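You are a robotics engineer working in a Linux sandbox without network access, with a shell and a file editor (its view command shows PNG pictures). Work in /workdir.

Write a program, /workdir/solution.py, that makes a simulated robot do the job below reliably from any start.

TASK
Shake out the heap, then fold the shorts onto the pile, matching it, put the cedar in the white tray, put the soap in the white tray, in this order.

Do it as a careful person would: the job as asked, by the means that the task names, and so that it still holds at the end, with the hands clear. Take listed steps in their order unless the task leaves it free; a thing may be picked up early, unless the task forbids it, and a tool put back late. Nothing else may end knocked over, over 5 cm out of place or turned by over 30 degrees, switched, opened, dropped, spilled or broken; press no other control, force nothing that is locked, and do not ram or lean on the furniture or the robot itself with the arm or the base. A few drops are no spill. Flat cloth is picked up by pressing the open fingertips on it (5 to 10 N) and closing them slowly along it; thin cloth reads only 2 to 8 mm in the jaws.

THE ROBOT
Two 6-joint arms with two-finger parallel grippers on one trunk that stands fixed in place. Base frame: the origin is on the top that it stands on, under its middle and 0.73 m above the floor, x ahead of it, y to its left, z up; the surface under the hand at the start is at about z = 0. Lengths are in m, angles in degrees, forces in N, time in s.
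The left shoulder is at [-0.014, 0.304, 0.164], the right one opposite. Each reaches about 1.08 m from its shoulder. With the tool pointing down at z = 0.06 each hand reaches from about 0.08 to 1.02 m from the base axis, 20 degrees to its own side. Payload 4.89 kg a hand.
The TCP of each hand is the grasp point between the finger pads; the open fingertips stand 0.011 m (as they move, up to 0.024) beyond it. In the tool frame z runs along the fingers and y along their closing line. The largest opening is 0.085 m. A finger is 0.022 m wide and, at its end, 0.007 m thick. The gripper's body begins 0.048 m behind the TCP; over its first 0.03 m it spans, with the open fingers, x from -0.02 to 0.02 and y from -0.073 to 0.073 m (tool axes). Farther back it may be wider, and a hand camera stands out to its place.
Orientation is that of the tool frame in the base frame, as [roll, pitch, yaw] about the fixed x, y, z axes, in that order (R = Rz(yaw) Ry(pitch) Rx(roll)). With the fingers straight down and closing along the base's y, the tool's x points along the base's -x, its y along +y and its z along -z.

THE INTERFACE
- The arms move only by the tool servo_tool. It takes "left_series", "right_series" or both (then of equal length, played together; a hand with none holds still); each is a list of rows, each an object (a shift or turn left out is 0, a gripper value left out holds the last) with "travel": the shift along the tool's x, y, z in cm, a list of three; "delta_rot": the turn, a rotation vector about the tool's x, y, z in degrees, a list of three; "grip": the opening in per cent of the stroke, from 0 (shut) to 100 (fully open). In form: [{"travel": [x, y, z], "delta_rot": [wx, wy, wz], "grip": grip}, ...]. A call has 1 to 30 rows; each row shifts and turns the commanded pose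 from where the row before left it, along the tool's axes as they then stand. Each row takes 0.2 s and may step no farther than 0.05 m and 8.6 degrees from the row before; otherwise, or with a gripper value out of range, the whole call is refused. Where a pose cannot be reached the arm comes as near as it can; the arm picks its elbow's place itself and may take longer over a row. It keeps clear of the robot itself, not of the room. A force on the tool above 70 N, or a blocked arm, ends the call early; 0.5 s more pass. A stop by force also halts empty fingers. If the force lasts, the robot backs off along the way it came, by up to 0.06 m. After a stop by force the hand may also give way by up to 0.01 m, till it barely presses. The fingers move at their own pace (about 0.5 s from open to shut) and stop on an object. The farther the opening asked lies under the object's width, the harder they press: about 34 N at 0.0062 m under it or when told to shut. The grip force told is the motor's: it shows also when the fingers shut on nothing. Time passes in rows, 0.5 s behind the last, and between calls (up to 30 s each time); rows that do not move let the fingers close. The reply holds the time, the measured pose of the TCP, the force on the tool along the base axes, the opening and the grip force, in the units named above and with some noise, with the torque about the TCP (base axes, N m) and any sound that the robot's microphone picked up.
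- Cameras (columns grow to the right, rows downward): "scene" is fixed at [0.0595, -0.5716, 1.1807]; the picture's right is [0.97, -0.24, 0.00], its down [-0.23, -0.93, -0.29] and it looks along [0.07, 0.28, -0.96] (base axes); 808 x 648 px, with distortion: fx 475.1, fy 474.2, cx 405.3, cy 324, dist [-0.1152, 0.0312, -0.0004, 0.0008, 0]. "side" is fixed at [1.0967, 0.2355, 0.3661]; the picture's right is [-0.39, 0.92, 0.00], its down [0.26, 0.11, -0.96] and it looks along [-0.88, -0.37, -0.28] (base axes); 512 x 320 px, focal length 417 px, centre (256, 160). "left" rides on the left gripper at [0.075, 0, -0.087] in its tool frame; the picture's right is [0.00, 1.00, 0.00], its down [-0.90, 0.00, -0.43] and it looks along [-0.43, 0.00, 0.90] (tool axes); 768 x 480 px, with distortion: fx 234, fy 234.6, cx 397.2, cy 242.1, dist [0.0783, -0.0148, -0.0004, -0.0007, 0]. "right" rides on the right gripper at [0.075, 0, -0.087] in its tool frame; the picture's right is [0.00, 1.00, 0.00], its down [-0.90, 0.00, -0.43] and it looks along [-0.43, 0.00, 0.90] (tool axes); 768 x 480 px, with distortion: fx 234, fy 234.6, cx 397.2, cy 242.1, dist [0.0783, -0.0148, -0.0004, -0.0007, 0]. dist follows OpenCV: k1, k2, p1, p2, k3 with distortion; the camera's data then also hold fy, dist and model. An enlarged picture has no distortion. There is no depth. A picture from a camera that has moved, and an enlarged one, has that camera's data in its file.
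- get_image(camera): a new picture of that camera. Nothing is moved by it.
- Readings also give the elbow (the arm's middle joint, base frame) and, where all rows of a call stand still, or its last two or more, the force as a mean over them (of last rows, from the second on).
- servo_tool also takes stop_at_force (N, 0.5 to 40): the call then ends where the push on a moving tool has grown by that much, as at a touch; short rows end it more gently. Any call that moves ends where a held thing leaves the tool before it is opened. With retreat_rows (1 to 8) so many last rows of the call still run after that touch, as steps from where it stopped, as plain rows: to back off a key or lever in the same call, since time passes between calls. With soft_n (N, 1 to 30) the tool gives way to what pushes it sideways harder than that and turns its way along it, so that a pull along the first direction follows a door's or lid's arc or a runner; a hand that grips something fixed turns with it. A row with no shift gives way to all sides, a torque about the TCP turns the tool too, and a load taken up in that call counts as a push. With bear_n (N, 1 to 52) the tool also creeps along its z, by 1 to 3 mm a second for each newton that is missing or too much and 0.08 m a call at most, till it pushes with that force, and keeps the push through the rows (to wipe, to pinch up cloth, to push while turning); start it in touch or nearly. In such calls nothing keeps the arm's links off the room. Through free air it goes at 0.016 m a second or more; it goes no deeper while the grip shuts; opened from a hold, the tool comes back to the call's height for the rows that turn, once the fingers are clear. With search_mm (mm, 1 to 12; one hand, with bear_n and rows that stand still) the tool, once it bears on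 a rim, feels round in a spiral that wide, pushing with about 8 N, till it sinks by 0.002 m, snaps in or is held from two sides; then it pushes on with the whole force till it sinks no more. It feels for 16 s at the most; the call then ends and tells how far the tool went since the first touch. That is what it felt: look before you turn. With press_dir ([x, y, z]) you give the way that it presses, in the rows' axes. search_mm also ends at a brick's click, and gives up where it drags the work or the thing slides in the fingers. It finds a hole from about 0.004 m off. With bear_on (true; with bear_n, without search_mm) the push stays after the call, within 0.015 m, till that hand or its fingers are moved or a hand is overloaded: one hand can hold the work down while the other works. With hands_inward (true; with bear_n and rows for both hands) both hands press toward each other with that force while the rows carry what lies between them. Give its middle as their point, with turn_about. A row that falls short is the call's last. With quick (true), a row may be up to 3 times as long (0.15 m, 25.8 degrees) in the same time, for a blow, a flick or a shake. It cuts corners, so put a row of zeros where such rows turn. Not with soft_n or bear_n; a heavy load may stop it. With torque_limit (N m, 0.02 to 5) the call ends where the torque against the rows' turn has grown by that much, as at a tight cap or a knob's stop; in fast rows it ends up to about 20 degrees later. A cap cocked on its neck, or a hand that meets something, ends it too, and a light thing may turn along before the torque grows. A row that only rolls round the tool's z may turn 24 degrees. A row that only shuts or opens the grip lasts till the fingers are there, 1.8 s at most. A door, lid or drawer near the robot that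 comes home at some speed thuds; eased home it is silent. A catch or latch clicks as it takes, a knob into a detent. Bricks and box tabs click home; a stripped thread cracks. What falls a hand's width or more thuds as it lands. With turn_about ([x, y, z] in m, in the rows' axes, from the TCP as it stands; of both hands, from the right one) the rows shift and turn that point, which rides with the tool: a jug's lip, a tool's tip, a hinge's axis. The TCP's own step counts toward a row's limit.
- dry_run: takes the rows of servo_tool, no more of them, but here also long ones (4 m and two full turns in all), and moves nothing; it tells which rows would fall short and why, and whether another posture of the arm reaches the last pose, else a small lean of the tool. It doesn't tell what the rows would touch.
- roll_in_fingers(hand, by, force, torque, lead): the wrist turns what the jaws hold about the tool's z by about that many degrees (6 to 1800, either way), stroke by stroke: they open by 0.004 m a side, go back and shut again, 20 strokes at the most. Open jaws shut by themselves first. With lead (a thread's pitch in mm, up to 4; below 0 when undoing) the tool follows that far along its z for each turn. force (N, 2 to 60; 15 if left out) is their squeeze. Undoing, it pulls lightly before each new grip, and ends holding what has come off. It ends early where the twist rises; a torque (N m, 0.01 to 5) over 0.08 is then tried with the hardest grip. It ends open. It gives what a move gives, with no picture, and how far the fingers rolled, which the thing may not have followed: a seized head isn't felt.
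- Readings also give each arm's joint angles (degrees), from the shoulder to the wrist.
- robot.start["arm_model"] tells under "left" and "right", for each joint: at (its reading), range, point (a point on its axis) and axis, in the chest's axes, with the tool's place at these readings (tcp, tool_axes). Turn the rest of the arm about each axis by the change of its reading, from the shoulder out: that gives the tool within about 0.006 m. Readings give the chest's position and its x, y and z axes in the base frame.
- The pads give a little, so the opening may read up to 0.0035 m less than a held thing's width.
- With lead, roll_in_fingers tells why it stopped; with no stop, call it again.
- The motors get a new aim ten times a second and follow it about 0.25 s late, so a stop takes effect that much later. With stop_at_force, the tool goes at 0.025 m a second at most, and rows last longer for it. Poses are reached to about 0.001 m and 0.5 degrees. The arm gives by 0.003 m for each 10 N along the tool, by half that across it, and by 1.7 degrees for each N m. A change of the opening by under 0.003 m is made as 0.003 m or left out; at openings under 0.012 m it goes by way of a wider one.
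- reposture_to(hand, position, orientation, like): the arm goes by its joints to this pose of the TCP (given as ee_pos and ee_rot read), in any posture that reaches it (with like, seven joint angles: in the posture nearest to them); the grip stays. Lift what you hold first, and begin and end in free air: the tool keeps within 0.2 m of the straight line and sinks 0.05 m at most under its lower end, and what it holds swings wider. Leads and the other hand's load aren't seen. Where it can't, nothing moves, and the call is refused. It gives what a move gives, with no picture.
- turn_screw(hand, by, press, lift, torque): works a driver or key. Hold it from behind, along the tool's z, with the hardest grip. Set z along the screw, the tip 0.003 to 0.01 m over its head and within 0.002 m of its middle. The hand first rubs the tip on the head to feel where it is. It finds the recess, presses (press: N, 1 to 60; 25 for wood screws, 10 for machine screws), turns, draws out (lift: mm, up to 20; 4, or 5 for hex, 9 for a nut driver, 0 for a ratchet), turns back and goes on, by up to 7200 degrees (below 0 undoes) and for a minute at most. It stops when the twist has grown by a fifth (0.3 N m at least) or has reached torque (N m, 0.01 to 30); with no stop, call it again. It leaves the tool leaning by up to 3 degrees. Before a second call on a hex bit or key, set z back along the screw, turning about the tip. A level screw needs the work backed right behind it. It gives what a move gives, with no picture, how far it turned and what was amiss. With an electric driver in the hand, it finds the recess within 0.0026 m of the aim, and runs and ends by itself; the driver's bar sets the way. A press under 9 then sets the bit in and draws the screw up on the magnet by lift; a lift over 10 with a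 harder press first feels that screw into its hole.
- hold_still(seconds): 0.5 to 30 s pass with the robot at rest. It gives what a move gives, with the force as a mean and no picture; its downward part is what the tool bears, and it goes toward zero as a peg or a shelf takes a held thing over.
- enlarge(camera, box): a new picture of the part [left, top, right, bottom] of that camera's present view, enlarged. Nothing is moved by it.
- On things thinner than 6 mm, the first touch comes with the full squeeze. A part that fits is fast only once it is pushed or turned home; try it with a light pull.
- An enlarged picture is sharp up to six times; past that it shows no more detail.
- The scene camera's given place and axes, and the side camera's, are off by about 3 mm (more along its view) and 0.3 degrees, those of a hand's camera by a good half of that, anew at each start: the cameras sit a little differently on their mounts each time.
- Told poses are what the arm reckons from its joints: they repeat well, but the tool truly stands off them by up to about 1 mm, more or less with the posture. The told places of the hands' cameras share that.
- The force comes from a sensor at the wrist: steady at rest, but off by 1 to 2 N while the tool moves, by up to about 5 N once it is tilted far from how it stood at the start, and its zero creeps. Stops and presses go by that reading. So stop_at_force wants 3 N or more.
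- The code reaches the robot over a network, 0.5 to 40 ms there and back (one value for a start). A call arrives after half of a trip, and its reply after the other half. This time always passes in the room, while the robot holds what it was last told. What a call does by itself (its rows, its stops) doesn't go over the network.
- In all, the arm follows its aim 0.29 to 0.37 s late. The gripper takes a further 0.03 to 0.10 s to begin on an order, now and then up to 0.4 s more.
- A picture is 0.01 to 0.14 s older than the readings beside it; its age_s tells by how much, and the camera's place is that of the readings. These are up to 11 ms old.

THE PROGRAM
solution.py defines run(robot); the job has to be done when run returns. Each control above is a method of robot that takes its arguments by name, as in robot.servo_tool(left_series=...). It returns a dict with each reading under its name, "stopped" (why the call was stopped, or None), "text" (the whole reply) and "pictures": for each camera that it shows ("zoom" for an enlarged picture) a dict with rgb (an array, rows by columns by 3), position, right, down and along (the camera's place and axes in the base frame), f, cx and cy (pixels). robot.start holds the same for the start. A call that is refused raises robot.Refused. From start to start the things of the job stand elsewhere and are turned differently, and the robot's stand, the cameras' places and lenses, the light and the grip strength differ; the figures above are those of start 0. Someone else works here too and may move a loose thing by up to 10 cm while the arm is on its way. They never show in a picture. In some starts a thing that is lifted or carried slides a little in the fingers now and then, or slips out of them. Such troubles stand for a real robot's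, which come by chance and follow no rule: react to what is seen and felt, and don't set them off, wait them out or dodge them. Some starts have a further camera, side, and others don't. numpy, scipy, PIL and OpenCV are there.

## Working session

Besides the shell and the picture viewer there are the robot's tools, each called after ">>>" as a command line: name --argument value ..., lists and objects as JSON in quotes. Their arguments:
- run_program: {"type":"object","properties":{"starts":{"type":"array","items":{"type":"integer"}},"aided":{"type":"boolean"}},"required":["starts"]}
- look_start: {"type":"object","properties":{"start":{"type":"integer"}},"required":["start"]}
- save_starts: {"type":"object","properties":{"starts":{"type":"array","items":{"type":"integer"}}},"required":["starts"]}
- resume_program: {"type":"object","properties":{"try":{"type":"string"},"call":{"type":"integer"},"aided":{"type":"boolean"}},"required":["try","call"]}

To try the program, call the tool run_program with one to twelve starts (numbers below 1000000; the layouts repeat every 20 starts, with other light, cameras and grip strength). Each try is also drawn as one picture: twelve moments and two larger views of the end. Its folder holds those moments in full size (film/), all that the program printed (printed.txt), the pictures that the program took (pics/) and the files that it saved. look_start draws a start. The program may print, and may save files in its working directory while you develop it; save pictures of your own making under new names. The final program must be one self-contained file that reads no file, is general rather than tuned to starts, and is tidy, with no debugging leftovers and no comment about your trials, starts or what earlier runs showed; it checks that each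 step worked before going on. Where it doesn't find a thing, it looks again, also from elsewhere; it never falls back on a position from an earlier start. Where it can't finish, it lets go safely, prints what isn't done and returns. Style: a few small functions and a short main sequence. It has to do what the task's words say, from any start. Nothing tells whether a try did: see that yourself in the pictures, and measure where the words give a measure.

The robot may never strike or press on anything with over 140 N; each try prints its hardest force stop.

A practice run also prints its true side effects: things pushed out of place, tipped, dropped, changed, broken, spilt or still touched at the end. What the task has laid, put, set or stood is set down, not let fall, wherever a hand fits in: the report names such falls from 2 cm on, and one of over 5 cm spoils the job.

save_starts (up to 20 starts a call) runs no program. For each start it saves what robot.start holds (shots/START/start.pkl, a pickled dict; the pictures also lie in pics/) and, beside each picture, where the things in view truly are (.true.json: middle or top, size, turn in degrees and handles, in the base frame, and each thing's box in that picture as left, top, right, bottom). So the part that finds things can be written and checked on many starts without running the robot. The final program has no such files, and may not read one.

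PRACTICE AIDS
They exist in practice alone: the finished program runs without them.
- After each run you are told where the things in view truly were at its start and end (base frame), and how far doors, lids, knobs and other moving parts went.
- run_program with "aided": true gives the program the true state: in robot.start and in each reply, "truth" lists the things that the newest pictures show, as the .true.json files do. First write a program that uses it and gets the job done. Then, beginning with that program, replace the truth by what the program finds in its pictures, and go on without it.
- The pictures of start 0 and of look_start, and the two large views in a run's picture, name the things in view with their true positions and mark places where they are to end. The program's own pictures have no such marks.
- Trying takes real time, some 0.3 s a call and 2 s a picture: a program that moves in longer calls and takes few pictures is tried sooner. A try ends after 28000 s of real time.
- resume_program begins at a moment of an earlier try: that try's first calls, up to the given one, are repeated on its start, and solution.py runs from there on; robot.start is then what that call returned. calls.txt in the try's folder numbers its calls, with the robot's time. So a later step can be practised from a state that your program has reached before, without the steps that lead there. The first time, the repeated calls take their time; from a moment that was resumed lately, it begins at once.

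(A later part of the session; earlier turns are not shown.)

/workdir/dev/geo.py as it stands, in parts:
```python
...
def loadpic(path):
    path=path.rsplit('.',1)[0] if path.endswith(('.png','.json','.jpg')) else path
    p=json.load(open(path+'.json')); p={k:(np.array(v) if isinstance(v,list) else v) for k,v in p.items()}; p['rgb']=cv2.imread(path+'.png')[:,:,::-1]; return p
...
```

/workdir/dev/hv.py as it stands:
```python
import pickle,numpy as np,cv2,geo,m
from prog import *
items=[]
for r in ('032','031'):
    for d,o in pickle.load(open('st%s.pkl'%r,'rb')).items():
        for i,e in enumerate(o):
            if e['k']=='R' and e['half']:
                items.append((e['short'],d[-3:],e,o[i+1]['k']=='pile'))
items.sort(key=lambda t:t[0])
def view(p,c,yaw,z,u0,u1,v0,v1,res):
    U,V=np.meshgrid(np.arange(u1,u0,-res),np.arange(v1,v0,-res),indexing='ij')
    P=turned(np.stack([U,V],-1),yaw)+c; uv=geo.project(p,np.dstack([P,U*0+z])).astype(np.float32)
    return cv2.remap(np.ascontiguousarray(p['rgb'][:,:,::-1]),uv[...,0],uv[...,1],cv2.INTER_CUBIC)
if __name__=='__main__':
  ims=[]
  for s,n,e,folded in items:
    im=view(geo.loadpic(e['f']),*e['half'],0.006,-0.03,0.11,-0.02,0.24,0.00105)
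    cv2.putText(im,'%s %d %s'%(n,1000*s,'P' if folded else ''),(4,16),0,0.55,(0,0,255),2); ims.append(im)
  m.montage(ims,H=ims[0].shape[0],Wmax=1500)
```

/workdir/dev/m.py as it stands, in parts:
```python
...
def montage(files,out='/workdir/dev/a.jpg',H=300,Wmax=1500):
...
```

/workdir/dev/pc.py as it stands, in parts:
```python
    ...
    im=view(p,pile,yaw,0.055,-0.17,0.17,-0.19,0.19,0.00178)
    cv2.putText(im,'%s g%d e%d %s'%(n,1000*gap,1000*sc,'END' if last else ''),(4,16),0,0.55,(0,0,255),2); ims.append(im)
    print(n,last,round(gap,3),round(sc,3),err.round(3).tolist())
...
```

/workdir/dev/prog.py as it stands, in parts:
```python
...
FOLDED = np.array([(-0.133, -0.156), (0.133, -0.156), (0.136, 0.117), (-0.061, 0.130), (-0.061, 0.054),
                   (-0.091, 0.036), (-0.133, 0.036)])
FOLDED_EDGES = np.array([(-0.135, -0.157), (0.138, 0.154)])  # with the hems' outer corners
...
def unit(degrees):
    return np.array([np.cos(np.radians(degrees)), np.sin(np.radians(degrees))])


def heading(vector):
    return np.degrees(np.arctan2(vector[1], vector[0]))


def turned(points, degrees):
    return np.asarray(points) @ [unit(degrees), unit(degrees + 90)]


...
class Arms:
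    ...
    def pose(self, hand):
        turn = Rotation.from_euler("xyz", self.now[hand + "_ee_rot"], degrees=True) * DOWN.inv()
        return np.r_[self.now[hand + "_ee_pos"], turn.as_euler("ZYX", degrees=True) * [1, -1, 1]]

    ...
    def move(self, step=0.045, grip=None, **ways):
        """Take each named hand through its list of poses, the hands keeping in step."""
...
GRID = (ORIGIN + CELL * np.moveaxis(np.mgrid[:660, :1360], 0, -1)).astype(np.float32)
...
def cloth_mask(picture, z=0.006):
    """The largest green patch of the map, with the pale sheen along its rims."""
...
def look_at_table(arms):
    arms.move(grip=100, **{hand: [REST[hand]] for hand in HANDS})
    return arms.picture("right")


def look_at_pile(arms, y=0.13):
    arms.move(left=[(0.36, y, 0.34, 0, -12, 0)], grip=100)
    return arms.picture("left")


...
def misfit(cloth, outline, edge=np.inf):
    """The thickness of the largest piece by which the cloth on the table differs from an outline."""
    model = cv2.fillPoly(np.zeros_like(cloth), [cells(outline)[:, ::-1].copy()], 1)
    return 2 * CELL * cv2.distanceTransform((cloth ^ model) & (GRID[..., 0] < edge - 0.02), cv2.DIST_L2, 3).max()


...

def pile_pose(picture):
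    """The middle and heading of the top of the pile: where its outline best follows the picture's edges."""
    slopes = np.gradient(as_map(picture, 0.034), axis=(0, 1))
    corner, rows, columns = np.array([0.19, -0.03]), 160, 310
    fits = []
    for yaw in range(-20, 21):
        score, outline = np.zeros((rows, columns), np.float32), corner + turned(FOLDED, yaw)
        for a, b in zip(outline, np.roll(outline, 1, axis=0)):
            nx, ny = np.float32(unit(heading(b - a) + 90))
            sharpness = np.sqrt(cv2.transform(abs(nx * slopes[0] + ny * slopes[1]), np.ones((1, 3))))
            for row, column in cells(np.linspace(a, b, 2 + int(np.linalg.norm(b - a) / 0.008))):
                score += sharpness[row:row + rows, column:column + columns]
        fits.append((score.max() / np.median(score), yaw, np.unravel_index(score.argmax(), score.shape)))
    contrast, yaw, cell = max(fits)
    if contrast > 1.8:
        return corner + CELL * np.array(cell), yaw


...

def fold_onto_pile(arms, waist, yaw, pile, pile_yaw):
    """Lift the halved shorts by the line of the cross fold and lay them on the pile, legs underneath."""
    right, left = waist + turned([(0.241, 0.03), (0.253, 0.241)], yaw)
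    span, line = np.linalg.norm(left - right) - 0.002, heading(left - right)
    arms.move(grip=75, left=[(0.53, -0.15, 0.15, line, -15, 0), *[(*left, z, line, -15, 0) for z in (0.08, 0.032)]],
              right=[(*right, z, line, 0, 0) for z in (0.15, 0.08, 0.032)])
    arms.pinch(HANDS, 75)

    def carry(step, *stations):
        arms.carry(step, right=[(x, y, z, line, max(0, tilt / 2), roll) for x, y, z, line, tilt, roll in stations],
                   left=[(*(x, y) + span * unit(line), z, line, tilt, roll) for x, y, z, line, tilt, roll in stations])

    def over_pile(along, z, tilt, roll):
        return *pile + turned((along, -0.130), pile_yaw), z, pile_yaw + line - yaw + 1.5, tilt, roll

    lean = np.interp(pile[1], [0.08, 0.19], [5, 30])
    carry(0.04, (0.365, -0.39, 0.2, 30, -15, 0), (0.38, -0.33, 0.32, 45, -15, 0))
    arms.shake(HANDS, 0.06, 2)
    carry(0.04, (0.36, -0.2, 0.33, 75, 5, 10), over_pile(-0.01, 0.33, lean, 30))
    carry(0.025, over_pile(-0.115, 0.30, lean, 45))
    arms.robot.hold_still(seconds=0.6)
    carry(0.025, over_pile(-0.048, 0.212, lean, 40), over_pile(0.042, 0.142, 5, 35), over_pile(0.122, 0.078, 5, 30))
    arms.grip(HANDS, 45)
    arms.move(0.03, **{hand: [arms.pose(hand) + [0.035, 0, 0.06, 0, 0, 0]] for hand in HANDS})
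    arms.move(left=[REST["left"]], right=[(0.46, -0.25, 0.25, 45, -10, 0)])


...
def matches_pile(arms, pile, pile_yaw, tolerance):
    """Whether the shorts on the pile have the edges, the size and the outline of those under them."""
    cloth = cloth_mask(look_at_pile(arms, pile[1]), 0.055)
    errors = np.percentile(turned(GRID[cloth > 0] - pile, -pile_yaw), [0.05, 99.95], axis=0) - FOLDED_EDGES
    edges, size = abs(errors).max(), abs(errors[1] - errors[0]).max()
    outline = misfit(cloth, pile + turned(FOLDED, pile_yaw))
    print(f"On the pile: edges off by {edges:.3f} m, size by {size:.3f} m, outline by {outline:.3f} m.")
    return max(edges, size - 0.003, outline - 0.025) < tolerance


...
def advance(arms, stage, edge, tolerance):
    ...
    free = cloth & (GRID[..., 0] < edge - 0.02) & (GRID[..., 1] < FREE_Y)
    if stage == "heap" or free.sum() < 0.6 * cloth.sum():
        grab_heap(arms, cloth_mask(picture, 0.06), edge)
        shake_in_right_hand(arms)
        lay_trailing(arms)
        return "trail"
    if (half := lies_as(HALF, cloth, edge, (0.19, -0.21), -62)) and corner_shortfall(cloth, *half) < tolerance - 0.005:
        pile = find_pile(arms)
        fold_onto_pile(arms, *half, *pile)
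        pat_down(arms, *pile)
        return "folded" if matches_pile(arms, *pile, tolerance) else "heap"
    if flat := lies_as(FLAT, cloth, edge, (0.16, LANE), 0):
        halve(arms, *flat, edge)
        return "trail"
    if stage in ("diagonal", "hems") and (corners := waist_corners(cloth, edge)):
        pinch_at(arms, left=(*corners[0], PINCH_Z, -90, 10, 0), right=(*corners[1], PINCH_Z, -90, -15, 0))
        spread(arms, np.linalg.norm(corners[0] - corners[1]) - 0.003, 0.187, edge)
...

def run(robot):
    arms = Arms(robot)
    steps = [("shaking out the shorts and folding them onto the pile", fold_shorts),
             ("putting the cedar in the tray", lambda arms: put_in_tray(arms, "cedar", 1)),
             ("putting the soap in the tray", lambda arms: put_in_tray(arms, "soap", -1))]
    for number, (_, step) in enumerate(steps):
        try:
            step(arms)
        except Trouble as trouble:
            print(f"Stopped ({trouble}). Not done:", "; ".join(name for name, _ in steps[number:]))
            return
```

View /workdir/dev/a.jpg

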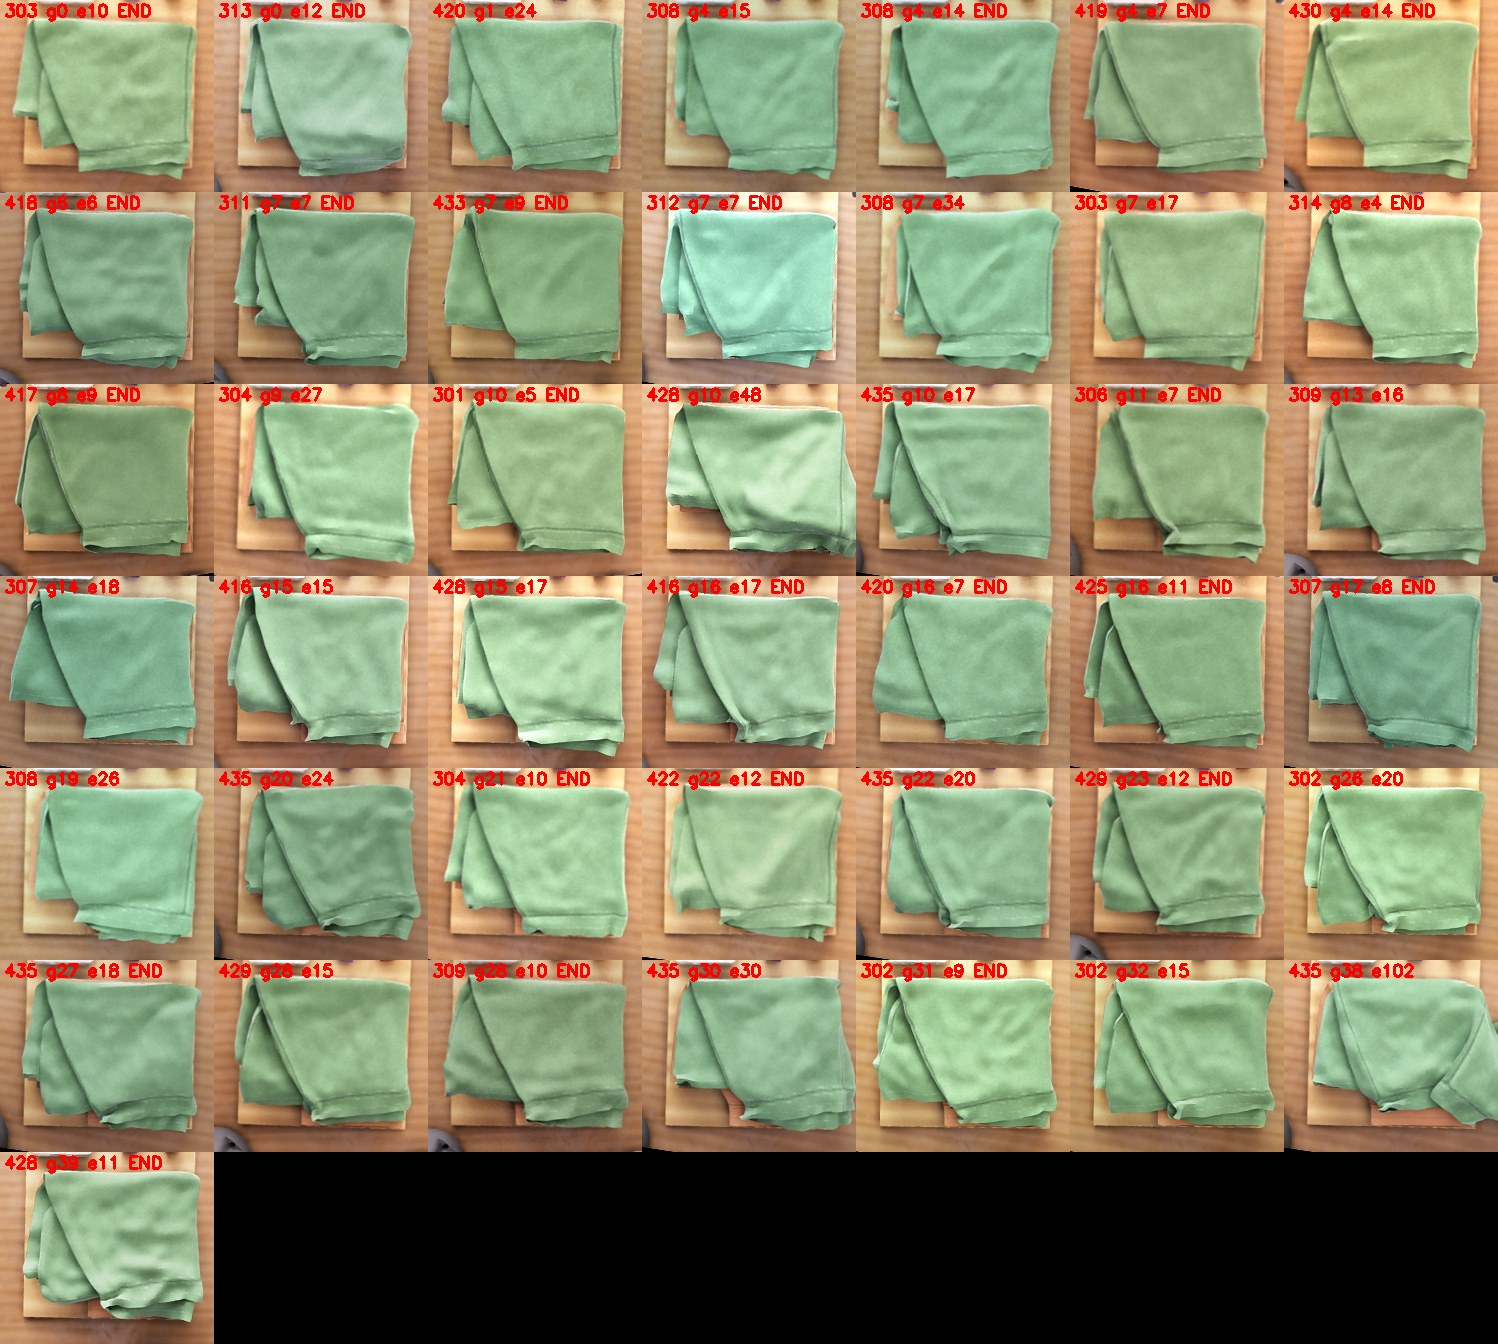

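```bash
cd /workdir/dev; cat > rg.py <<'EOF'
import pickle,numpy as np,cv2,geo,os
from prog import *
rows=[]
for r in ('032','031','027'):
    if not os.path.exists('st%s.pkl'%r): continue
    for d,o in pickle.load(open('st%s.pkl'%r,'rb')).items():
        idx=[i for i in range(2,len(o)) if o[i]['k']=='pile' and o[i-1]['k']=='pile' and o[i-2]['k']=='R']
        for i in idx:
            pile,yaw=pile_pose(geo.loadpic(o[i-1]['f'])); p=geo.loadpic(o[i]['f']); c=cloth_mask(p,0.055)
            L=turned(GRID[c>0]-pile,-yaw)
            err=np.percentile(L,[0.05,99.95],axis=0)-FOLDED_EDGES
            gap=np.linalg.norm(L-FOLDED[6],axis=1).min()
            def ext(P,u): s=P[abs(P[:,0]-u)<0.004,1]; return (s.min(),s.max()) if len(s) else (np.nan,np.nan)
            h=o[i-2]; hc=cloth_mask(geo.loadpic(h['f'])); H=turned(GRID[hc>0]-h['half'][0],-h['half'][1])
            rows.append(dict(n=int(d[-3:]),nr=sum(e['k']=='R' for e in o[:i]),px=pile[0],py=pile[1],pyaw=yaw,hyaw=h['half'][1],hx=h['half'][0][0],hy=h['half'][0][1],edge=h['edge'],short=h['short'],
              h24lo=ext(H,.24)[0],h24hi=ext(H,.24)[1],h06lo=ext(H,.06)[0],h06hi=ext(H,.06)[1],h30hi=ext(H,.30)[1],h36lo=ext(H,.36)[0],hlen=H[:,0].max(),
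              u0=err[0,0],v0=err[0,1],u1=err[1,0],v1=err[1,1],gap=gap,far_lo=ext(L,.11)[0],far_hi=ext(L,.11)[1],near_lo=ext(L,-.08)[0],mid_lo=ext(L,0)[0]))
pickle.dump(rows,open('rg.pkl','wb'))
EOF
python st32.py 027; python rg.py; cat > rg2.py <<'EOF'
import pickle,numpy as np
rows=[r for r in pickle.load(open('rg.pkl','rb')) if r['v0']>-0.025]
K=list(rows[0]); A={k:np.array([r[k] for r in rows],float) for k in K}
print(len(rows))
X=K[1:17]; Y=K[17:]
for k in K[1:]: print('%8s mean %.4f sd %.4f'%(k,np.nanmean(A[k]),np.nanstd(A[k])))
print(' '*8,*['%7s'%y for y in Y])
for x in X+Y: print('%8s'%x,*['%7.2f'%np.corrcoef(A[x],A[y])[0,1] for y in Y])
for r in sorted(rows,key=lambda r:r['py']): print(r['n'],*['%s %.0f'%(k,r[k]*(1 if 'yaw' in k or k=='nr' else 1000)) for k in ('nr','py','pyaw','hyaw','h24lo','h24hi','u0','u1','v0','v1','far_lo','far_hi','near_lo','gap')])
EOF
python rg2.py
```

```text
200 25  . .t w F H-2PP . wt .t h w F . . .t . . . . . .t wt .t w F H11PP
205 45  . .t h w F . . .t h w F . .t .t h w F H0PP . .t h ht w w w w w w w w w w w w w w w w w w w w w w w
210 16  . .t .t .t .t w F . . .t .t .t .t w F H2PP
215 28  . .t .t .t .t w F . . .t h w F H22PP . .t w F H15PP . .t .t h wt h w F H5PP
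47
      nr mean 17.5745 sd 14.2407
      px mean 0.2664 sd 0.0029
      py mean 0.1308 sd 0.0342
    pyaw mean 1.7447 sd 5.4008
    hyaw mean -60.6170 sd 2.1788
      hx mean 0.1892 sd 0.0057
      hy mean -0.1976 sd 0.0104
    edge mean 0.5647 sd 0.0018
   short mean 0.0043 sd 0.0085
   h24lo mean -0.0006 sd 0.0025
   h24hi mean 0.2727 sd 0.0066
   h06lo mean -0.0038 sd 0.0023
   h06hi mean 0.2046 sd 0.0071
   h30hi mean 0.2851 sd 0.0075
   h36lo mean 0.0330 sd 0.0111
    hlen mean 0.4507 sd 0.0063
      u0 mean 0.0002 sd 0.0076
      v0 mean -0.0042 sd 0.0062
      u1 mean 0.0024 sd 0.0043
      v1 mean -0.0044 sd 0.0127
     gap mean 0.0161 sd 0.0097
  far_lo mean -0.1619 sd 0.0060
  far_hi mean 0.1316 sd 0.0093
 near_lo mean -0.1554 sd 0.0084
  mid_lo mean -0.1528 sd 0.0058
              u0      v0      u1      v1     gap  far_lo  far_hi near_lo  mid_lo
      nr    0.22   -0.37    0.02   -0.15    0.39   -0.29   -0.10   -0.34   -0.24
      px    0.09    0.19    0.08    0.13   -0.02    0.14    0.13    0.01    0.18
      py    0.12    0.19   -0.40    0.07    0.13    0.28   -0.04   -0.01    0.13
    pyaw    0.19   -0.24   -0.11   -0.05    0.28   -0.16   -0.11   -0.32   -0.30
    hyaw   -0.39   -0.17    0.01   -0.50   -0.19   -0.19   -0.37    0.14   -0.08
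      hx   -0.28   -0.42   -0.00   -0.40    0.03   -0.47   -0.37   -0.33   -0.36
      hy    0.60    0.19   -0.12    0.51    0.38    0.21    0.24   -0.19    0.11
    edge   -0.23   -0.43   -0.05   -0.34    0.11   -0.50   -0.23   -0.24   -0.32
   short    0.13   -0.30   -0.07   -0.25    0.39   -0.26   -0.35   -0.34   -0.23
   h24lo   -0.22    0.48    0.01    0.17   -0.54    0.40    0.16    0.52    0.32
   h24hi    0.14    0.50   -0.06    0.69   -0.20    0.51    0.73    0.36    0.28
   h06lo   -0.06    0.18    0.03   -0.20   -0.16    0.17   -0.06    0.27   -0.03
   h06hi   -0.29    0.45   -0.01    0.21   -0.60    0.43    0.35    0.55    0.36
   h30hi    0.41    0.44   -0.03    0.76    0.02    0.52    0.75    0.15    0.26
   h36lo    0.39    0.43   -0.08    0.40    0.19    0.49    0.16    0.12    0.28
    hlen    0.41    0.06   -0.05    0.27    0.23    0.11    0.30   -0.08    0.01
      u0    1.00    0.13    0.24    0.43    0.63    0.23    0.14   -0.25    0.02
      v0    0.13    1.00   -0.04    0.68   -0.42    0.91    0.58    0.80    0.85
      u1    0.24   -0.04    1.00    0.08   -0.04   -0.12    0.14    0.06    0.04
      v1    0.43    0.68    0.08    1.00   -0.15    0.69    0.76    0.33    0.55
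     gap    0.63   -0.42   -0.04   -0.15    1.00   -0.31   -0.33   -0.61   -0.45
  far_lo    0.23    0.91   -0.12    0.69   -0.31    1.00    0.59    0.59    0.75
  far_hi    0.14    0.58    0.14    0.76   -0.33    0.59    1.00    0.38    0.46
 near_lo   -0.25    0.80    0.06    0.33   -0.61    0.59    0.38    1.00    0.81
  mid_lo    0.02    0.85    0.04    0.55   -0.45    0.75    0.46    0.81    1.00
200 nr 5 py 82 pyaw 5 hyaw -62 h24lo 0 h24hi 282 u0 3 u1 9 v0 -2 v1 8 far_lo -160 far_hi 138 near_lo -151 gap 10
200 nr 25 py 82 pyaw 6 hyaw -60 h24lo -1 h24hi 273 u0 16 u1 11 v0 0 v1 6 far_lo -158 far_hi 130 near_lo -148 gap 28
428 nr 41 py 83 pyaw -2 hyaw -58 h24lo -4 h24hi 269 u0 7 u1 -2 v0 -12 v1 -7 far_lo -165 far_hi 121 near_lo -171 gap 39
428 nr 5 py 84 pyaw -2 hyaw -60 h24lo 0 h24hi 269 u0 -12 u1 -2 v0 -2 v1 -18 far_lo -161 far_hi 128 near_lo -156 gap 16
308 nr 32 py 84 pyaw -2 hyaw -61 h24lo -1 h24hi 269 u0 -10 u1 7 v0 -12 v1 -14 far_lo -171 far_hi 140 near_lo -159 gap 5
304 nr 13 py 85 pyaw 7 hyaw -62 h24lo -2 h24hi 270 u0 6 u1 6 v0 -9 v1 4 far_lo -168 far_hi 135 near_lo -164 gap 21
308 nr 15 py 85 pyaw -2 hyaw -61 h24lo 0 h24hi 263 u0 -6 u1 8 v0 -12 v1 -26 far_lo -171 far_hi 117 near_lo -156 gap 20
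308 nr 22 py 85 pyaw -2 hyaw -54 h24lo -4 h24hi 261 u0 -13 u1 11 v0 -14 v1 -35 far_lo -173 far_hi 117 near_lo -157 gap 8
308 nr 27 py 85 pyaw -2 hyaw -59 h24lo 0 h24hi 270 u0 -11 u1 7 v0 -11 v1 -14 far_lo -169 far_hi 141 near_lo -155 gap 4
420 nr 7 py 86 pyaw 5 hyaw -61 h24lo 1 h24hi 293 u0 1 u1 0 v0 3 v1 10 far_lo -156 far_hi 150 near_lo -149 gap 2
420 nr 37 py 86 pyaw 5 hyaw -60 h24lo -2 h24hi 269 u0 7 u1 5 v0 0 v1 6 far_lo -159 far_hi 126 near_lo -151 gap 16
304 nr 6 py 86 pyaw 7 hyaw -60 h24lo 1 h24hi 259 u0 -11 u1 1 v0 -14 v1 -28 far_lo -173 far_hi 116 near_lo -163 gap 9
307 nr 6 py 113 pyaw 9 hyaw -63 h24lo -1 h24hi 278 u0 9 u1 9 v0 -0 v1 18 far_lo -157 far_hi 140 near_lo -159 gap 14
307 nr 19 py 113 pyaw 9 hyaw -60 h24lo -0 h24hi 277 u0 -4 u1 7 v0 -3 v1 -8 far_lo -162 far_hi 136 near_lo -152 gap 17
422 nr 14 py 114 pyaw 6 hyaw -57 h24lo -2 h24hi 265 u0 0 u1 2 v0 -5 v1 -12 far_lo -163 far_hi 125 near_lo -153 gap 23
303 nr 6 py 114 pyaw -3 hyaw -56 h24lo 2 h24hi 276 u0 -8 u1 -0 v0 2 v1 -17 far_lo -156 far_hi 131 near_lo -137 gap 8
303 nr 18 py 114 pyaw -3 hyaw -58 h24lo 2 h24hi 287 u0 -8 u1 -2 v0 -0 v1 10 far_lo -159 far_hi 145 near_lo -146 gap 0
302 nr 11 py 115 pyaw 6 hyaw -62 h24lo -1 h24hi 268 u0 12 u1 5 v0 -14 v1 -7 far_lo -172 far_hi 123 near_lo -173 gap 32
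302 nr 18 py 115 pyaw 6 hyaw -63 h24lo 0 h24hi 279 u0 11 u1 0 v0 -8 v1 -0 far_lo -167 far_hi 138 near_lo -159 gap 26
302 nr 23 py 115 pyaw 6 hyaw -62 h24lo -3 h24hi 281 u0 10 u1 1 v0 -8 v1 3 far_lo -161 far_hi 142 near_lo -167 gap 32
425 nr 6 py 125 pyaw 7 hyaw -62 h24lo -3 h24hi 276 u0 2 u1 0 v0 2 v1 10 far_lo -156 far_hi 141 near_lo -153 gap 17
205 nr 18 py 125 pyaw 7 hyaw -60 h24lo -5 h24hi 268 u0 -5 u1 -1 v0 -14 v1 -28 far_lo -173 far_hi 118 near_lo -161 gap 20
416 nr 7 py 131 pyaw -4 hyaw -63 h24lo -0 h24hi 281 u0 4 u1 11 v0 4 v1 11 far_lo -154 far_hi 146 near_lo -141 gap 15
416 nr 56 py 132 pyaw -4 hyaw -61 h24lo -2 h24hi 280 u0 2 u1 4 v0 -2 v1 13 far_lo -162 far_hi 147 near_lo -153 gap 16
433 nr 5 py 136 pyaw -2 hyaw -62 h24lo 1 h24hi 271 u0 4 u1 7 v0 2 v1 7 far_lo -156 far_hi 133 near_lo -149 gap 8
314 nr 5 py 137 pyaw -4 hyaw -61 h24lo 1 h24hi 274 u0 -4 u1 3 v0 -2 v1 1 far_lo -160 far_hi 126 near_lo -154 gap 8
301 nr 11 py 140 pyaw -7 hyaw -60 h24lo 0 h24hi 271 u0 6 u1 4 v0 -1 v1 -2 far_lo -159 far_hi 128 near_lo -157 gap 10
313 nr 17 py 140 pyaw -2 hyaw -56 h24lo 3 h24hi 265 u0 -7 u1 0 v0 -2 v1 -13 far_lo -159 far_hi 128 near_lo -150 gap 1
419 nr 7 py 141 pyaw 9 hyaw -63 h24lo -2 h24hi 276 u0 -0 u1 -6 v0 1 v1 7 far_lo -151 far_hi 139 near_lo -156 gap 5
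417 nr 5 py 150 pyaw -8 hyaw -60 h24lo 4 h24hi 271 u0 2 u1 -3 v0 7 v1 7 far_lo -153 far_hi 132 near_lo -143 gap 9
311 nr 6 py 151 pyaw -3 hyaw -63 h24lo -2 h24hi 275 u0 -5 u1 5 v0 -8 v1 -2 far_lo -167 far_hi 133 near_lo -151 gap 8
312 nr 6 py 158 pyaw 8 hyaw -60 h24lo 4 h24hi 283 u0 -5 u1 2 v0 1 v1 4 far_lo -156 far_hi 143 near_lo -149 gap 8
418 nr 10 py 162 pyaw -7 hyaw -61 h24lo 1 h24hi 274 u0 -6 u1 2 v0 5 v1 1 far_lo -154 far_hi 142 near_lo -141 gap 7
430 nr 6 py 164 pyaw -3 hyaw -62 h24lo -1 h24hi 275 u0 -9 u1 -3 v0 4 v1 14 far_lo -155 far_hi 139 near_lo -142 gap 5
435 nr 10 py 164 pyaw 7 hyaw -64 h24lo 3 h24hi 277 u0 -2 u1 1 v0 2 v1 5 far_lo -154 far_hi 141 near_lo -155 gap 11
435 nr 25 py 164 pyaw 7 hyaw -60 h24lo -2 h24hi 266 u0 4 u1 -1 v0 -2 v1 -20 far_lo -162 far_hi 125 near_lo -150 gap 23
435 nr 55 py 164 pyaw 7 hyaw -59 h24lo -5 h24hi 261 u0 3 u1 3 v0 -18 v1 -19 far_lo -164 far_hi 122 near_lo -177 gap 21
435 nr 68 py 164 pyaw 7 hyaw -61 h24lo -7 h24hi 266 u0 2 u1 -3 v0 -7 v1 -4 far_lo -167 far_hi 130 near_lo -158 gap 28
215 nr 14 py 165 pyaw 7 hyaw -62 h24lo -6 h24hi 273 u0 1 u1 -3 v0 -12 v1 -13 far_lo -170 far_hi 125 near_lo -167 gap 29
215 nr 19 py 165 pyaw 7 hyaw -61 h24lo -2 h24hi 277 u0 -2 u1 -4 v0 -14 v1 -20 far_lo -165 far_hi 120 near_lo -166 gap 35
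215 nr 28 py 165 pyaw 7 hyaw -64 h24lo 3 h24hi 272 u0 2 u1 -0 v0 -5 v1 -15 far_lo -163 far_hi 118 near_lo -152 gap 18
210 nr 16 py 166 pyaw -2 hyaw -57 h24lo 3 h24hi 276 u0 4 u1 1 v0 -6 v1 -7 far_lo -165 far_hi 120 near_lo -155 gap 20
306 nr 6 py 171 pyaw 7 hyaw -60 h24lo 1 h24hi 273 u0 -7 u1 -2 v0 -2 v1 -5 far_lo -162 far_hi 122 near_lo -153 gap 12
429 nr 19 py 185 pyaw -4 hyaw -62 h24lo -0 h24hi 270 u0 15 u1 6 v0 -0 v1 -2 far_lo -157 far_hi 138 near_lo -159 gap 28
429 nr 24 py 185 pyaw -4 hyaw -61 h24lo -1 h24hi 268 u0 13 u1 5 v0 2 v1 -6 far_lo -156 far_hi 134 near_lo -156 gap 24
309 nr 20 py 186 pyaw -5 hyaw -66 h24lo -3 h24hi 273 u0 9 u1 4 v0 -6 v1 7 far_lo -161 far_hi 138 near_lo -165 gap 29
309 nr 7 py 187 pyaw -5 hyaw -61 h24lo 1 h24hi 267 u0 -11 u1 -3 v0 -9 v1 -17 far_lo -167 far_hi 121 near_lo -164 gap 14
```

```bash
cd /workdir/dev; cat > rg3.py <<'EOF'
import pickle,numpy as np,itertools
rows=[r for r in pickle.load(open('rg.pkl','rb')) if r['v0']>-0.025]
A={k:np.array([r[k] for r in rows],float) for k in rows[0]}
A['dv']=(A['v0']+A['v1'])/2; A['du']=(A['u0']+A['u1'])/2; A['rot']=np.degrees((A['far_lo']-A['near_lo'])/0.19); A['size']=A['v1']-A['v0']
X=[k for k in list(rows[0])[1:17]]
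def loo(xs,y):
    M=np.c_[np.ones(len(rows)),*[A[x]-A[x].mean() for x in xs]]; H=M@np.linalg.pinv(M); r=(A[y]-H@A[y])/(1-np.diag(H)); return r,np.linalg.pinv(M)@A[y]
for y in ('dv','du','u0','rot','size'):
    print(y,'mean %.4f sd %.4f'%(A[y].mean(),A[y].std()))
    for n in (1,2,3):
        best=sorted((loo(xs,y)[0].std(),xs) for xs in itertools.combinations(X,n))[:3]
        for s,xs in best: print('   %.4f'%s,xs,loo(xs,y)[1].round(4))
def rate(dv,du,tol=0.015):
    e=np.c_[A['u0']-du,A['u1']-du,A['v0']-dv,A['v1']-dv]
    s=np.maximum(abs(e).max(1),np.maximum(abs(A['size']),abs(A['u1']-A['u0']))-0.003); return (s<tol).mean().round(2),s.mean().round(4)
print('now',rate(0,0),'const',rate(A['dv'].mean(),A['du'].mean()))
for xs in (['h30hi'],['h24hi'],['h30hi','h24lo'],['h30hi','hx']): print(xs,rate(A['dv']-loo(xs,'dv')[0],0))
EOF
python rg3.py
```

```text
dv mean -0.0043 sd 0.0087
   0.0064 ('h30hi',) [-0.0043  0.8292]
   0.0067 ('h24hi',) [-0.0043  0.891 ]
   0.0082 ('hx',) [-0.0043 -0.6782]
   0.0057 ('edge', 'h30hi') [-0.0043 -1.6768  0.7966]
   0.0058 ('hyaw', 'hx') [-0.0043 -0.0028 -1.0897]
   0.0062 ('h30hi', 'h36lo') [-0.0043  0.7394  0.1837]
   0.0053 ('pyaw', 'edge', 'h30hi') [-4.3000e-03 -4.0000e-04 -1.9505e+00  8.1620e-01]
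   0.0054 ('hyaw', 'hx', 'h24lo') [-0.0043 -0.0028 -1.0486  0.9044]
   0.0055 ('hy', 'edge', 'h24hi') [-0.0043  0.2928 -1.7243  0.727 ]
du mean 0.0013 sd 0.0048
   0.0046 ('hy',) [0.0013 0.1952]
   0.0047 ('h30hi',) [0.0013 0.2009]
   0.0048 ('hyaw',) [ 0.0013 -0.0007]
   0.0044 ('h24hi', 'h30hi') [ 0.0013 -0.5873  0.6551]
   0.0045 ('hx', 'hy') [ 0.0013 -0.2302  0.209 ]
   0.0045 ('hyaw', 'hx') [ 0.0013 -0.001  -0.3364]
   0.0042 ('hyaw', 'hx', 'h24hi') [ 0.0013 -0.0017 -0.6772 -0.4033]
   0.0044 ('h24hi', 'h06hi', 'h30hi') [ 0.0013 -0.4583 -0.1493  0.5963]
   0.0044 ('hyaw', 'hx', 'h06hi') [ 0.0013 -0.0009 -0.4225 -0.2156]
u0 mean 0.0002 sd 0.0076
   0.0063 ('hy',) [2.000e-04 4.412e-01]
   0.0072 ('h30hi',) [2.000e-04 4.205e-01]
   0.0072 ('hlen',) [2.000e-04 4.929e-01]
   0.0058 ('hx', 'hy') [ 2.000e-04 -4.680e-01  4.692e-01]
   0.0061 ('hy', 'edge') [ 2.000e-04  4.609e-01 -1.242e+00]
   0.0062 ('hyaw', 'hy') [2.000e-04 9.000e-04 5.913e-01]
   0.0055 ('hyaw', 'hx', 'h24hi') [ 2.0000e-04 -3.3000e-03 -1.2833e+00 -7.2290e-01]
   0.0056 ('hx', 'hy', 'h24hi') [ 2.000e-04 -6.477e-01  5.193e-01 -2.914e-01]
   0.0056 ('hx', 'hy', 'h06hi') [ 2.000e-04 -5.798e-01  4.165e-01 -2.780e-01]
rot mean -1.9721 sd 2.0664
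   1.9358 ('hy',) [-1.9721 82.506 ]
   2.0327 ('hyaw',) [-1.9721 -0.3212]
   2.0504 ('h06hi',) [ -1.9721 -88.9597]
   1.8428 ('h24hi', 'h30hi') [  -1.9721 -312.0563  315.6542]
   1.9122 ('hy', 'short') [-1.9721 84.6272 50.0759]
   1.9194 ('h06hi', 'h30hi') [  -1.9721 -121.7322  107.6842]
   1.7990 ('h24hi', 'h06hi', 'h30hi') [  -1.9721 -248.5522  -73.4716  286.694 ]
   1.8087 ('pyaw', 'h24hi', 'h30hi') [-1.972100e+00  8.740000e-02 -3.114695e+02  3.101060e+02]
   1.8441 ('edge', 'h24hi', 'h30hi') [  -1.9721 -231.3506 -330.8154  325.6634]
size mean -0.0002 sd 0.0096
   0.0069 ('h30hi',) [-2.000e-04  9.217e-01]
   0.0081 ('h24hi',) [-2.000e-04  8.467e-01]
   0.0083 ('hyaw',) [-0.0002 -0.0024]
   0.0064 ('h06lo', 'h30hi') [-2.0000e-04 -1.2487e+00  8.7580e-01]
   0.0066 ('hy', 'h30hi') [-2.000e-04  2.414e-01  7.607e-01]
   0.0067 ('hyaw', 'hx') [-2.000e-04 -3.400e-03 -9.433e-01]
   0.0063 ('edge', 'h06lo', 'h30hi') [-2.0000e-04 -8.7690e-01 -1.3611e+00  8.5460e-01]
   0.0064 ('hyaw', 'hx', 'h06lo') [-2.0000e-04 -3.0000e-03 -9.7380e-01 -1.0659e+00]
   0.0064 ('hy', 'h06lo', 'h30hi') [-2.0000e-04  1.5160e-01 -1.0272e+00  7.8280e-01]
now (np.float64(0.68), np.float64(0.0129)) const (np.float64(0.72), np.float64(0.0126))
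['h30hi'] (np.float64(0.79), np.float64(0.0111))
['h24hi'] (np.float64(0.79), np.float64(0.0112))
['h30hi', 'h24lo'] (np.float64(0.77), np.float64(0.0111))
['h30hi', 'hx'] (np.float64(0.79), np.float64(0.0111))
```

```bash
cd /workdir/dev; cat > pc2.py <<'EOF'
import pickle,numpy as np,cv2,geo,m
from prog import *
from hv import view
items=[]
for r in ('032','031','027'):
    for d,o in pickle.load(open('st%s.pkl'%r,'rb')).items():
        idx=[i for i in range(2,len(o)) if o[i]['k']=='pile' and o[i-1]['k']=='pile' and o[i-2]['k']=='R']
        for i in idx:
            pile,yaw=pile_pose(geo.loadpic(o[i-1]['f'])); p=geo.loadpic(o[i]['f']); c=cloth_mask(p,0.055)
            h=o[i-2]; hc=cloth_mask(geo.loadpic(h['f'])); u,v=turned(GRID[hc>0]-h['half'][0],-h['half'][1]).T
            w=v[abs(u-0.24)<0.004].max(); res=[]
            for sh in (0,0.004,np.interp(w,[0.26,0.28],[0.014,-0.003]),np.interp(w,[0.26,0.28],[0.012,-0.002]),np.interp(w,[0.26,0.28],[0.016,-0.004])):
                q=pile-turned((0,sh),yaw); L=turned(GRID[c>0]-q,-yaw)
                err=np.percentile(L,[0.05,99.95],axis=0)-FOLDED_EDGES
                e,sz,ol=abs(err).max(),abs(err[1]-err[0]).max(),misfit(c,q+turned(FOLDED,yaw))
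                res.append((max(e,sz-.003,ol-.025),np.linalg.norm(L-FOLDED[6],axis=1).min()))
            items.append((d[-3:],i==idx[-1],w,np.array(res),p,pile-turned((0,np.interp(w,[0.26,0.28],[0.014,-0.003])),yaw),yaw))
S=np.array([t[3][:,0] for t in items]); print('accepted',(S<0.015).mean(0).round(2),'median',np.median(S,0).round(4))
items.sort(key=lambda t:-t[3][2,1]); ims=[]
for n,last,w,res,p,q,yaw in [t for t in items if t[3][2,0]<0.02][:20]:
    im=view(p,q,yaw,0.055,-0.17,0.03,-0.19,0.15,0.00092)
    cv2.putText(im,'%s g%d e%d %s'%(n,1000*res[2,1],1000*res[2,0],'END' if last else ''),(4,16),0,0.55,(0,0,255),2); ims.append(im)
m.montage(ims,H=ims[0].shape[0],Wmax=1500)
EOF
python pc2.py
```

```text
accepted [0.5  0.5  0.64 0.58 0.64] median [0.0147 0.0147 0.0132 0.0132 0.0132]
```

View /workdir/dev/a.jpg

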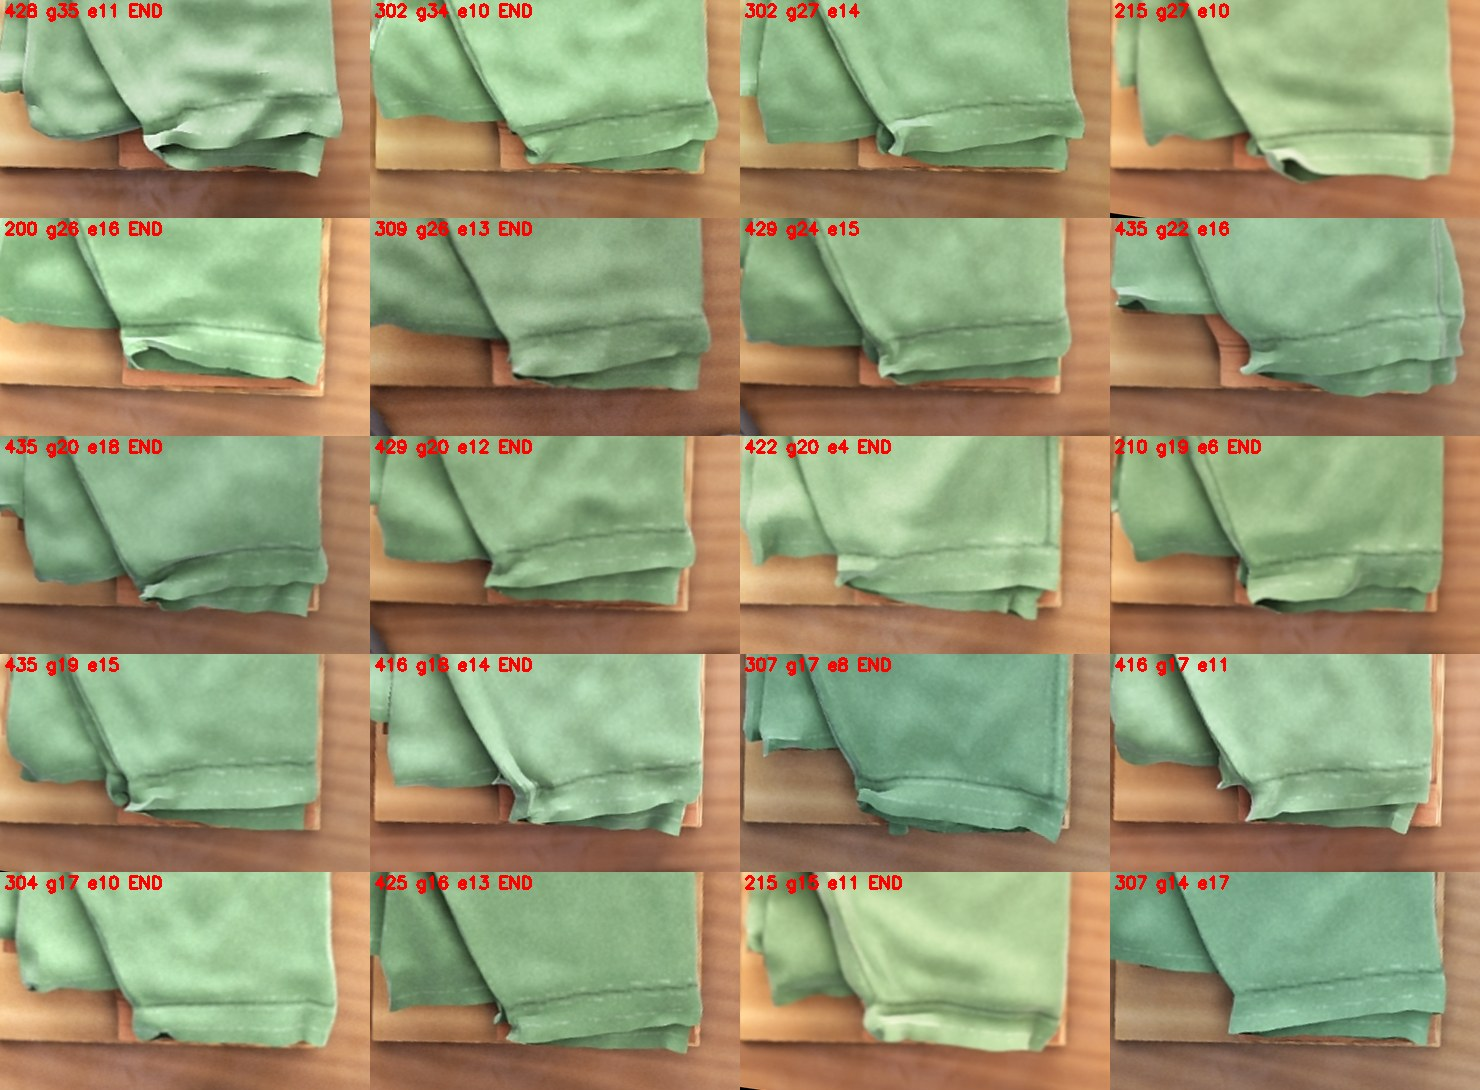

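```bash
cd /workdir/dev; python - <<'EOF'
s=open('prog.py').read()
def rep(a,b):
    global s
    assert s.count(a)==1,a
    s=s.replace(a,b)
rep('''def pile_pose(picture):''','''def fold_width(cloth, waist, yaw):
    """How wide the halved shorts are along the line of the cross fold."""
    u, v = turned(GRID[cloth > 0] - waist, -yaw).T
    return v[abs(u - 0.24) < 0.004].max(initial=0)


def pile_pose(picture):''')
rep('def fold_onto_pile(arms, waist, yaw, pile, pile_yaw):','def fold_onto_pile(arms, waist, yaw, width, pile, pile_yaw):')
rep('''    span, line = np.linalg.norm(left - right) - 0.002, heading(left - right)
''','''    span, line = np.linalg.norm(left - right) - 0.002, heading(left - right)
    side = np.interp(width, [0.26, 0.28], [-0.116, -0.133])  # a narrow half has to go farther to the left
''')
rep('turned((along, -0.130), pile_yaw)','turned((along, side), pile_yaw)')
rep('fold_onto_pile(arms, *half, *pile)','fold_onto_pile(arms, *half, fold_width(cloth, *half), *pile)')
rep('''    """Whether the shorts on the pile have the edges, the size and the outline of those under them."""
    cloth = cloth_mask(look_at_pile(arms, pile[1]), 0.055)
    errors = np.percentile(turned(GRID[cloth > 0] - pile, -pile_yaw), [0.05, 99.95], axis=0) - FOLDED_EDGES
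''','''    """Whether the shorts on the pile have the edges, size, outline and outer waist corner of those under them."""
    cloth = cloth_mask(look_at_pile(arms, pile[1]), 0.055)
    points = turned(GRID[cloth > 0] - pile, -pile_yaw)
    errors = np.percentile(points, [0.05, 99.95], axis=0) - FOLDED_EDGES
''')
rep('''    print(f"On the pile: edges off by {edges:.3f} m, size by {size:.3f} m, outline by {outline:.3f} m.")
    return max(edges, size - 0.003, outline - 0.025) < tolerance
''','''    corner = np.linalg.norm(points - FOLDED[-1], axis=1).min()
    print(f"Off the pile by (m): edges {edges:.3f}, size {size:.3f}, outline {outline:.3f}, corner {corner:.3f}.")
    return max(edges, size - 0.003, outline - 0.025, corner - 0.015) < tolerance
''')
open('prog.py','w').write(s); open('prog_034.py','w').write(s)
t=s[:s.index('def run(robot):')]+'''
def run(robot):
    arms = Arms(robot)
    look_at_table(arms)
    for pile, pile_yaw in (((0.266, 0.19), -6), ((0.263, 0.19), 9), ((0.263, 0.082), 7)):
        pile = np.array(pile); span = 0.209; line0 = 86.7
        lean = np.interp(pile[1], [0.08, 0.19], [5, 30])
        def over_pile(along, z, tilt, roll):
            return *pile + turned((along, -0.116), pile_yaw), z, pile_yaw + line0 + 1.5, tilt, roll
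        for st in ((0.36, -0.2, 0.33, 75, 5, 10), over_pile(-0.01, 0.33, lean, 30), over_pile(-0.115, 0.30, lean, 45), over_pile(-0.048, 0.212, lean, 40), over_pile(0.042, 0.142, 5, 35), over_pile(0.122, 0.085, 5, 30), over_pile(0.122, 0.2, 5, 30)):
            x, y, z, line, tilt, roll = st
            R = (x, y, z, line, max(0, tilt / 2), roll); L = (*(x, y) + span * unit(line), z, line, tilt, roll)
            t0 = arms.now["clock"]
            arms.move(0.025, right=[R], left=[L], grip=0)
            print(pile, round(arms.now["clock"] - t0, 1), (arms.pose("left") - L).round(3), (arms.pose("right") - R).round(3))
'''
open('../solution.py','w').write(t)
EOF
diff prog_032.py prog.py; awk 'length>120' prog.py
```

```text
266a267,272
> def fold_width(cloth, waist, yaw):
>     """How wide the halved shorts are along the line of the cross fold."""
>     u, v = turned(GRID[cloth > 0] - waist, -yaw).T
>     return v[abs(u - 0.24) < 0.004].max(initial=0)
> 
> 
407c413
< def fold_onto_pile(arms, waist, yaw, pile, pile_yaw):
---
> def fold_onto_pile(arms, waist, yaw, width, pile, pile_yaw):
410a417
>     side = np.interp(width, [0.26, 0.28], [-0.116, -0.133])  # a narrow half has to go farther to the left
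420c427
<         return *pile + turned((along, -0.130), pile_yaw), z, pile_yaw + line - yaw + 1.5, tilt, roll
---
>         return *pile + turned((along, side), pile_yaw), z, pile_yaw + line - yaw + 1.5, tilt, roll
445c452
<     """Whether the shorts on the pile have the edges, the size and the outline of those under them."""
---
>     """Whether the shorts on the pile have the edges, size, outline and outer waist corner of those under them."""
447c454,455
<     errors = np.percentile(turned(GRID[cloth > 0] - pile, -pile_yaw), [0.05, 99.95], axis=0) - FOLDED_EDGES
---
>     points = turned(GRID[cloth > 0] - pile, -pile_yaw)
>     errors = np.percentile(points, [0.05, 99.95], axis=0) - FOLDED_EDGES
450,451c458,460
<     print(f"On the pile: edges off by {edges:.3f} m, size by {size:.3f} m, outline by {outline:.3f} m.")
<     return max(edges, size - 0.003, outline - 0.025) < tolerance
---
>     corner = np.linalg.norm(points - FOLDED[-1], axis=1).min()
>     print(f"Off the pile by (m): edges {edges:.3f}, size {size:.3f}, outline {outline:.3f}, corner {corner:.3f}.")
>     return max(edges, size - 0.003, outline - 0.025, corner - 0.015) < tolerance
490c499
<         fold_onto_pile(arms, *half, *pile)
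---
>         fold_onto_pile(arms, *half, fold_width(cloth, *half), *pile)
```

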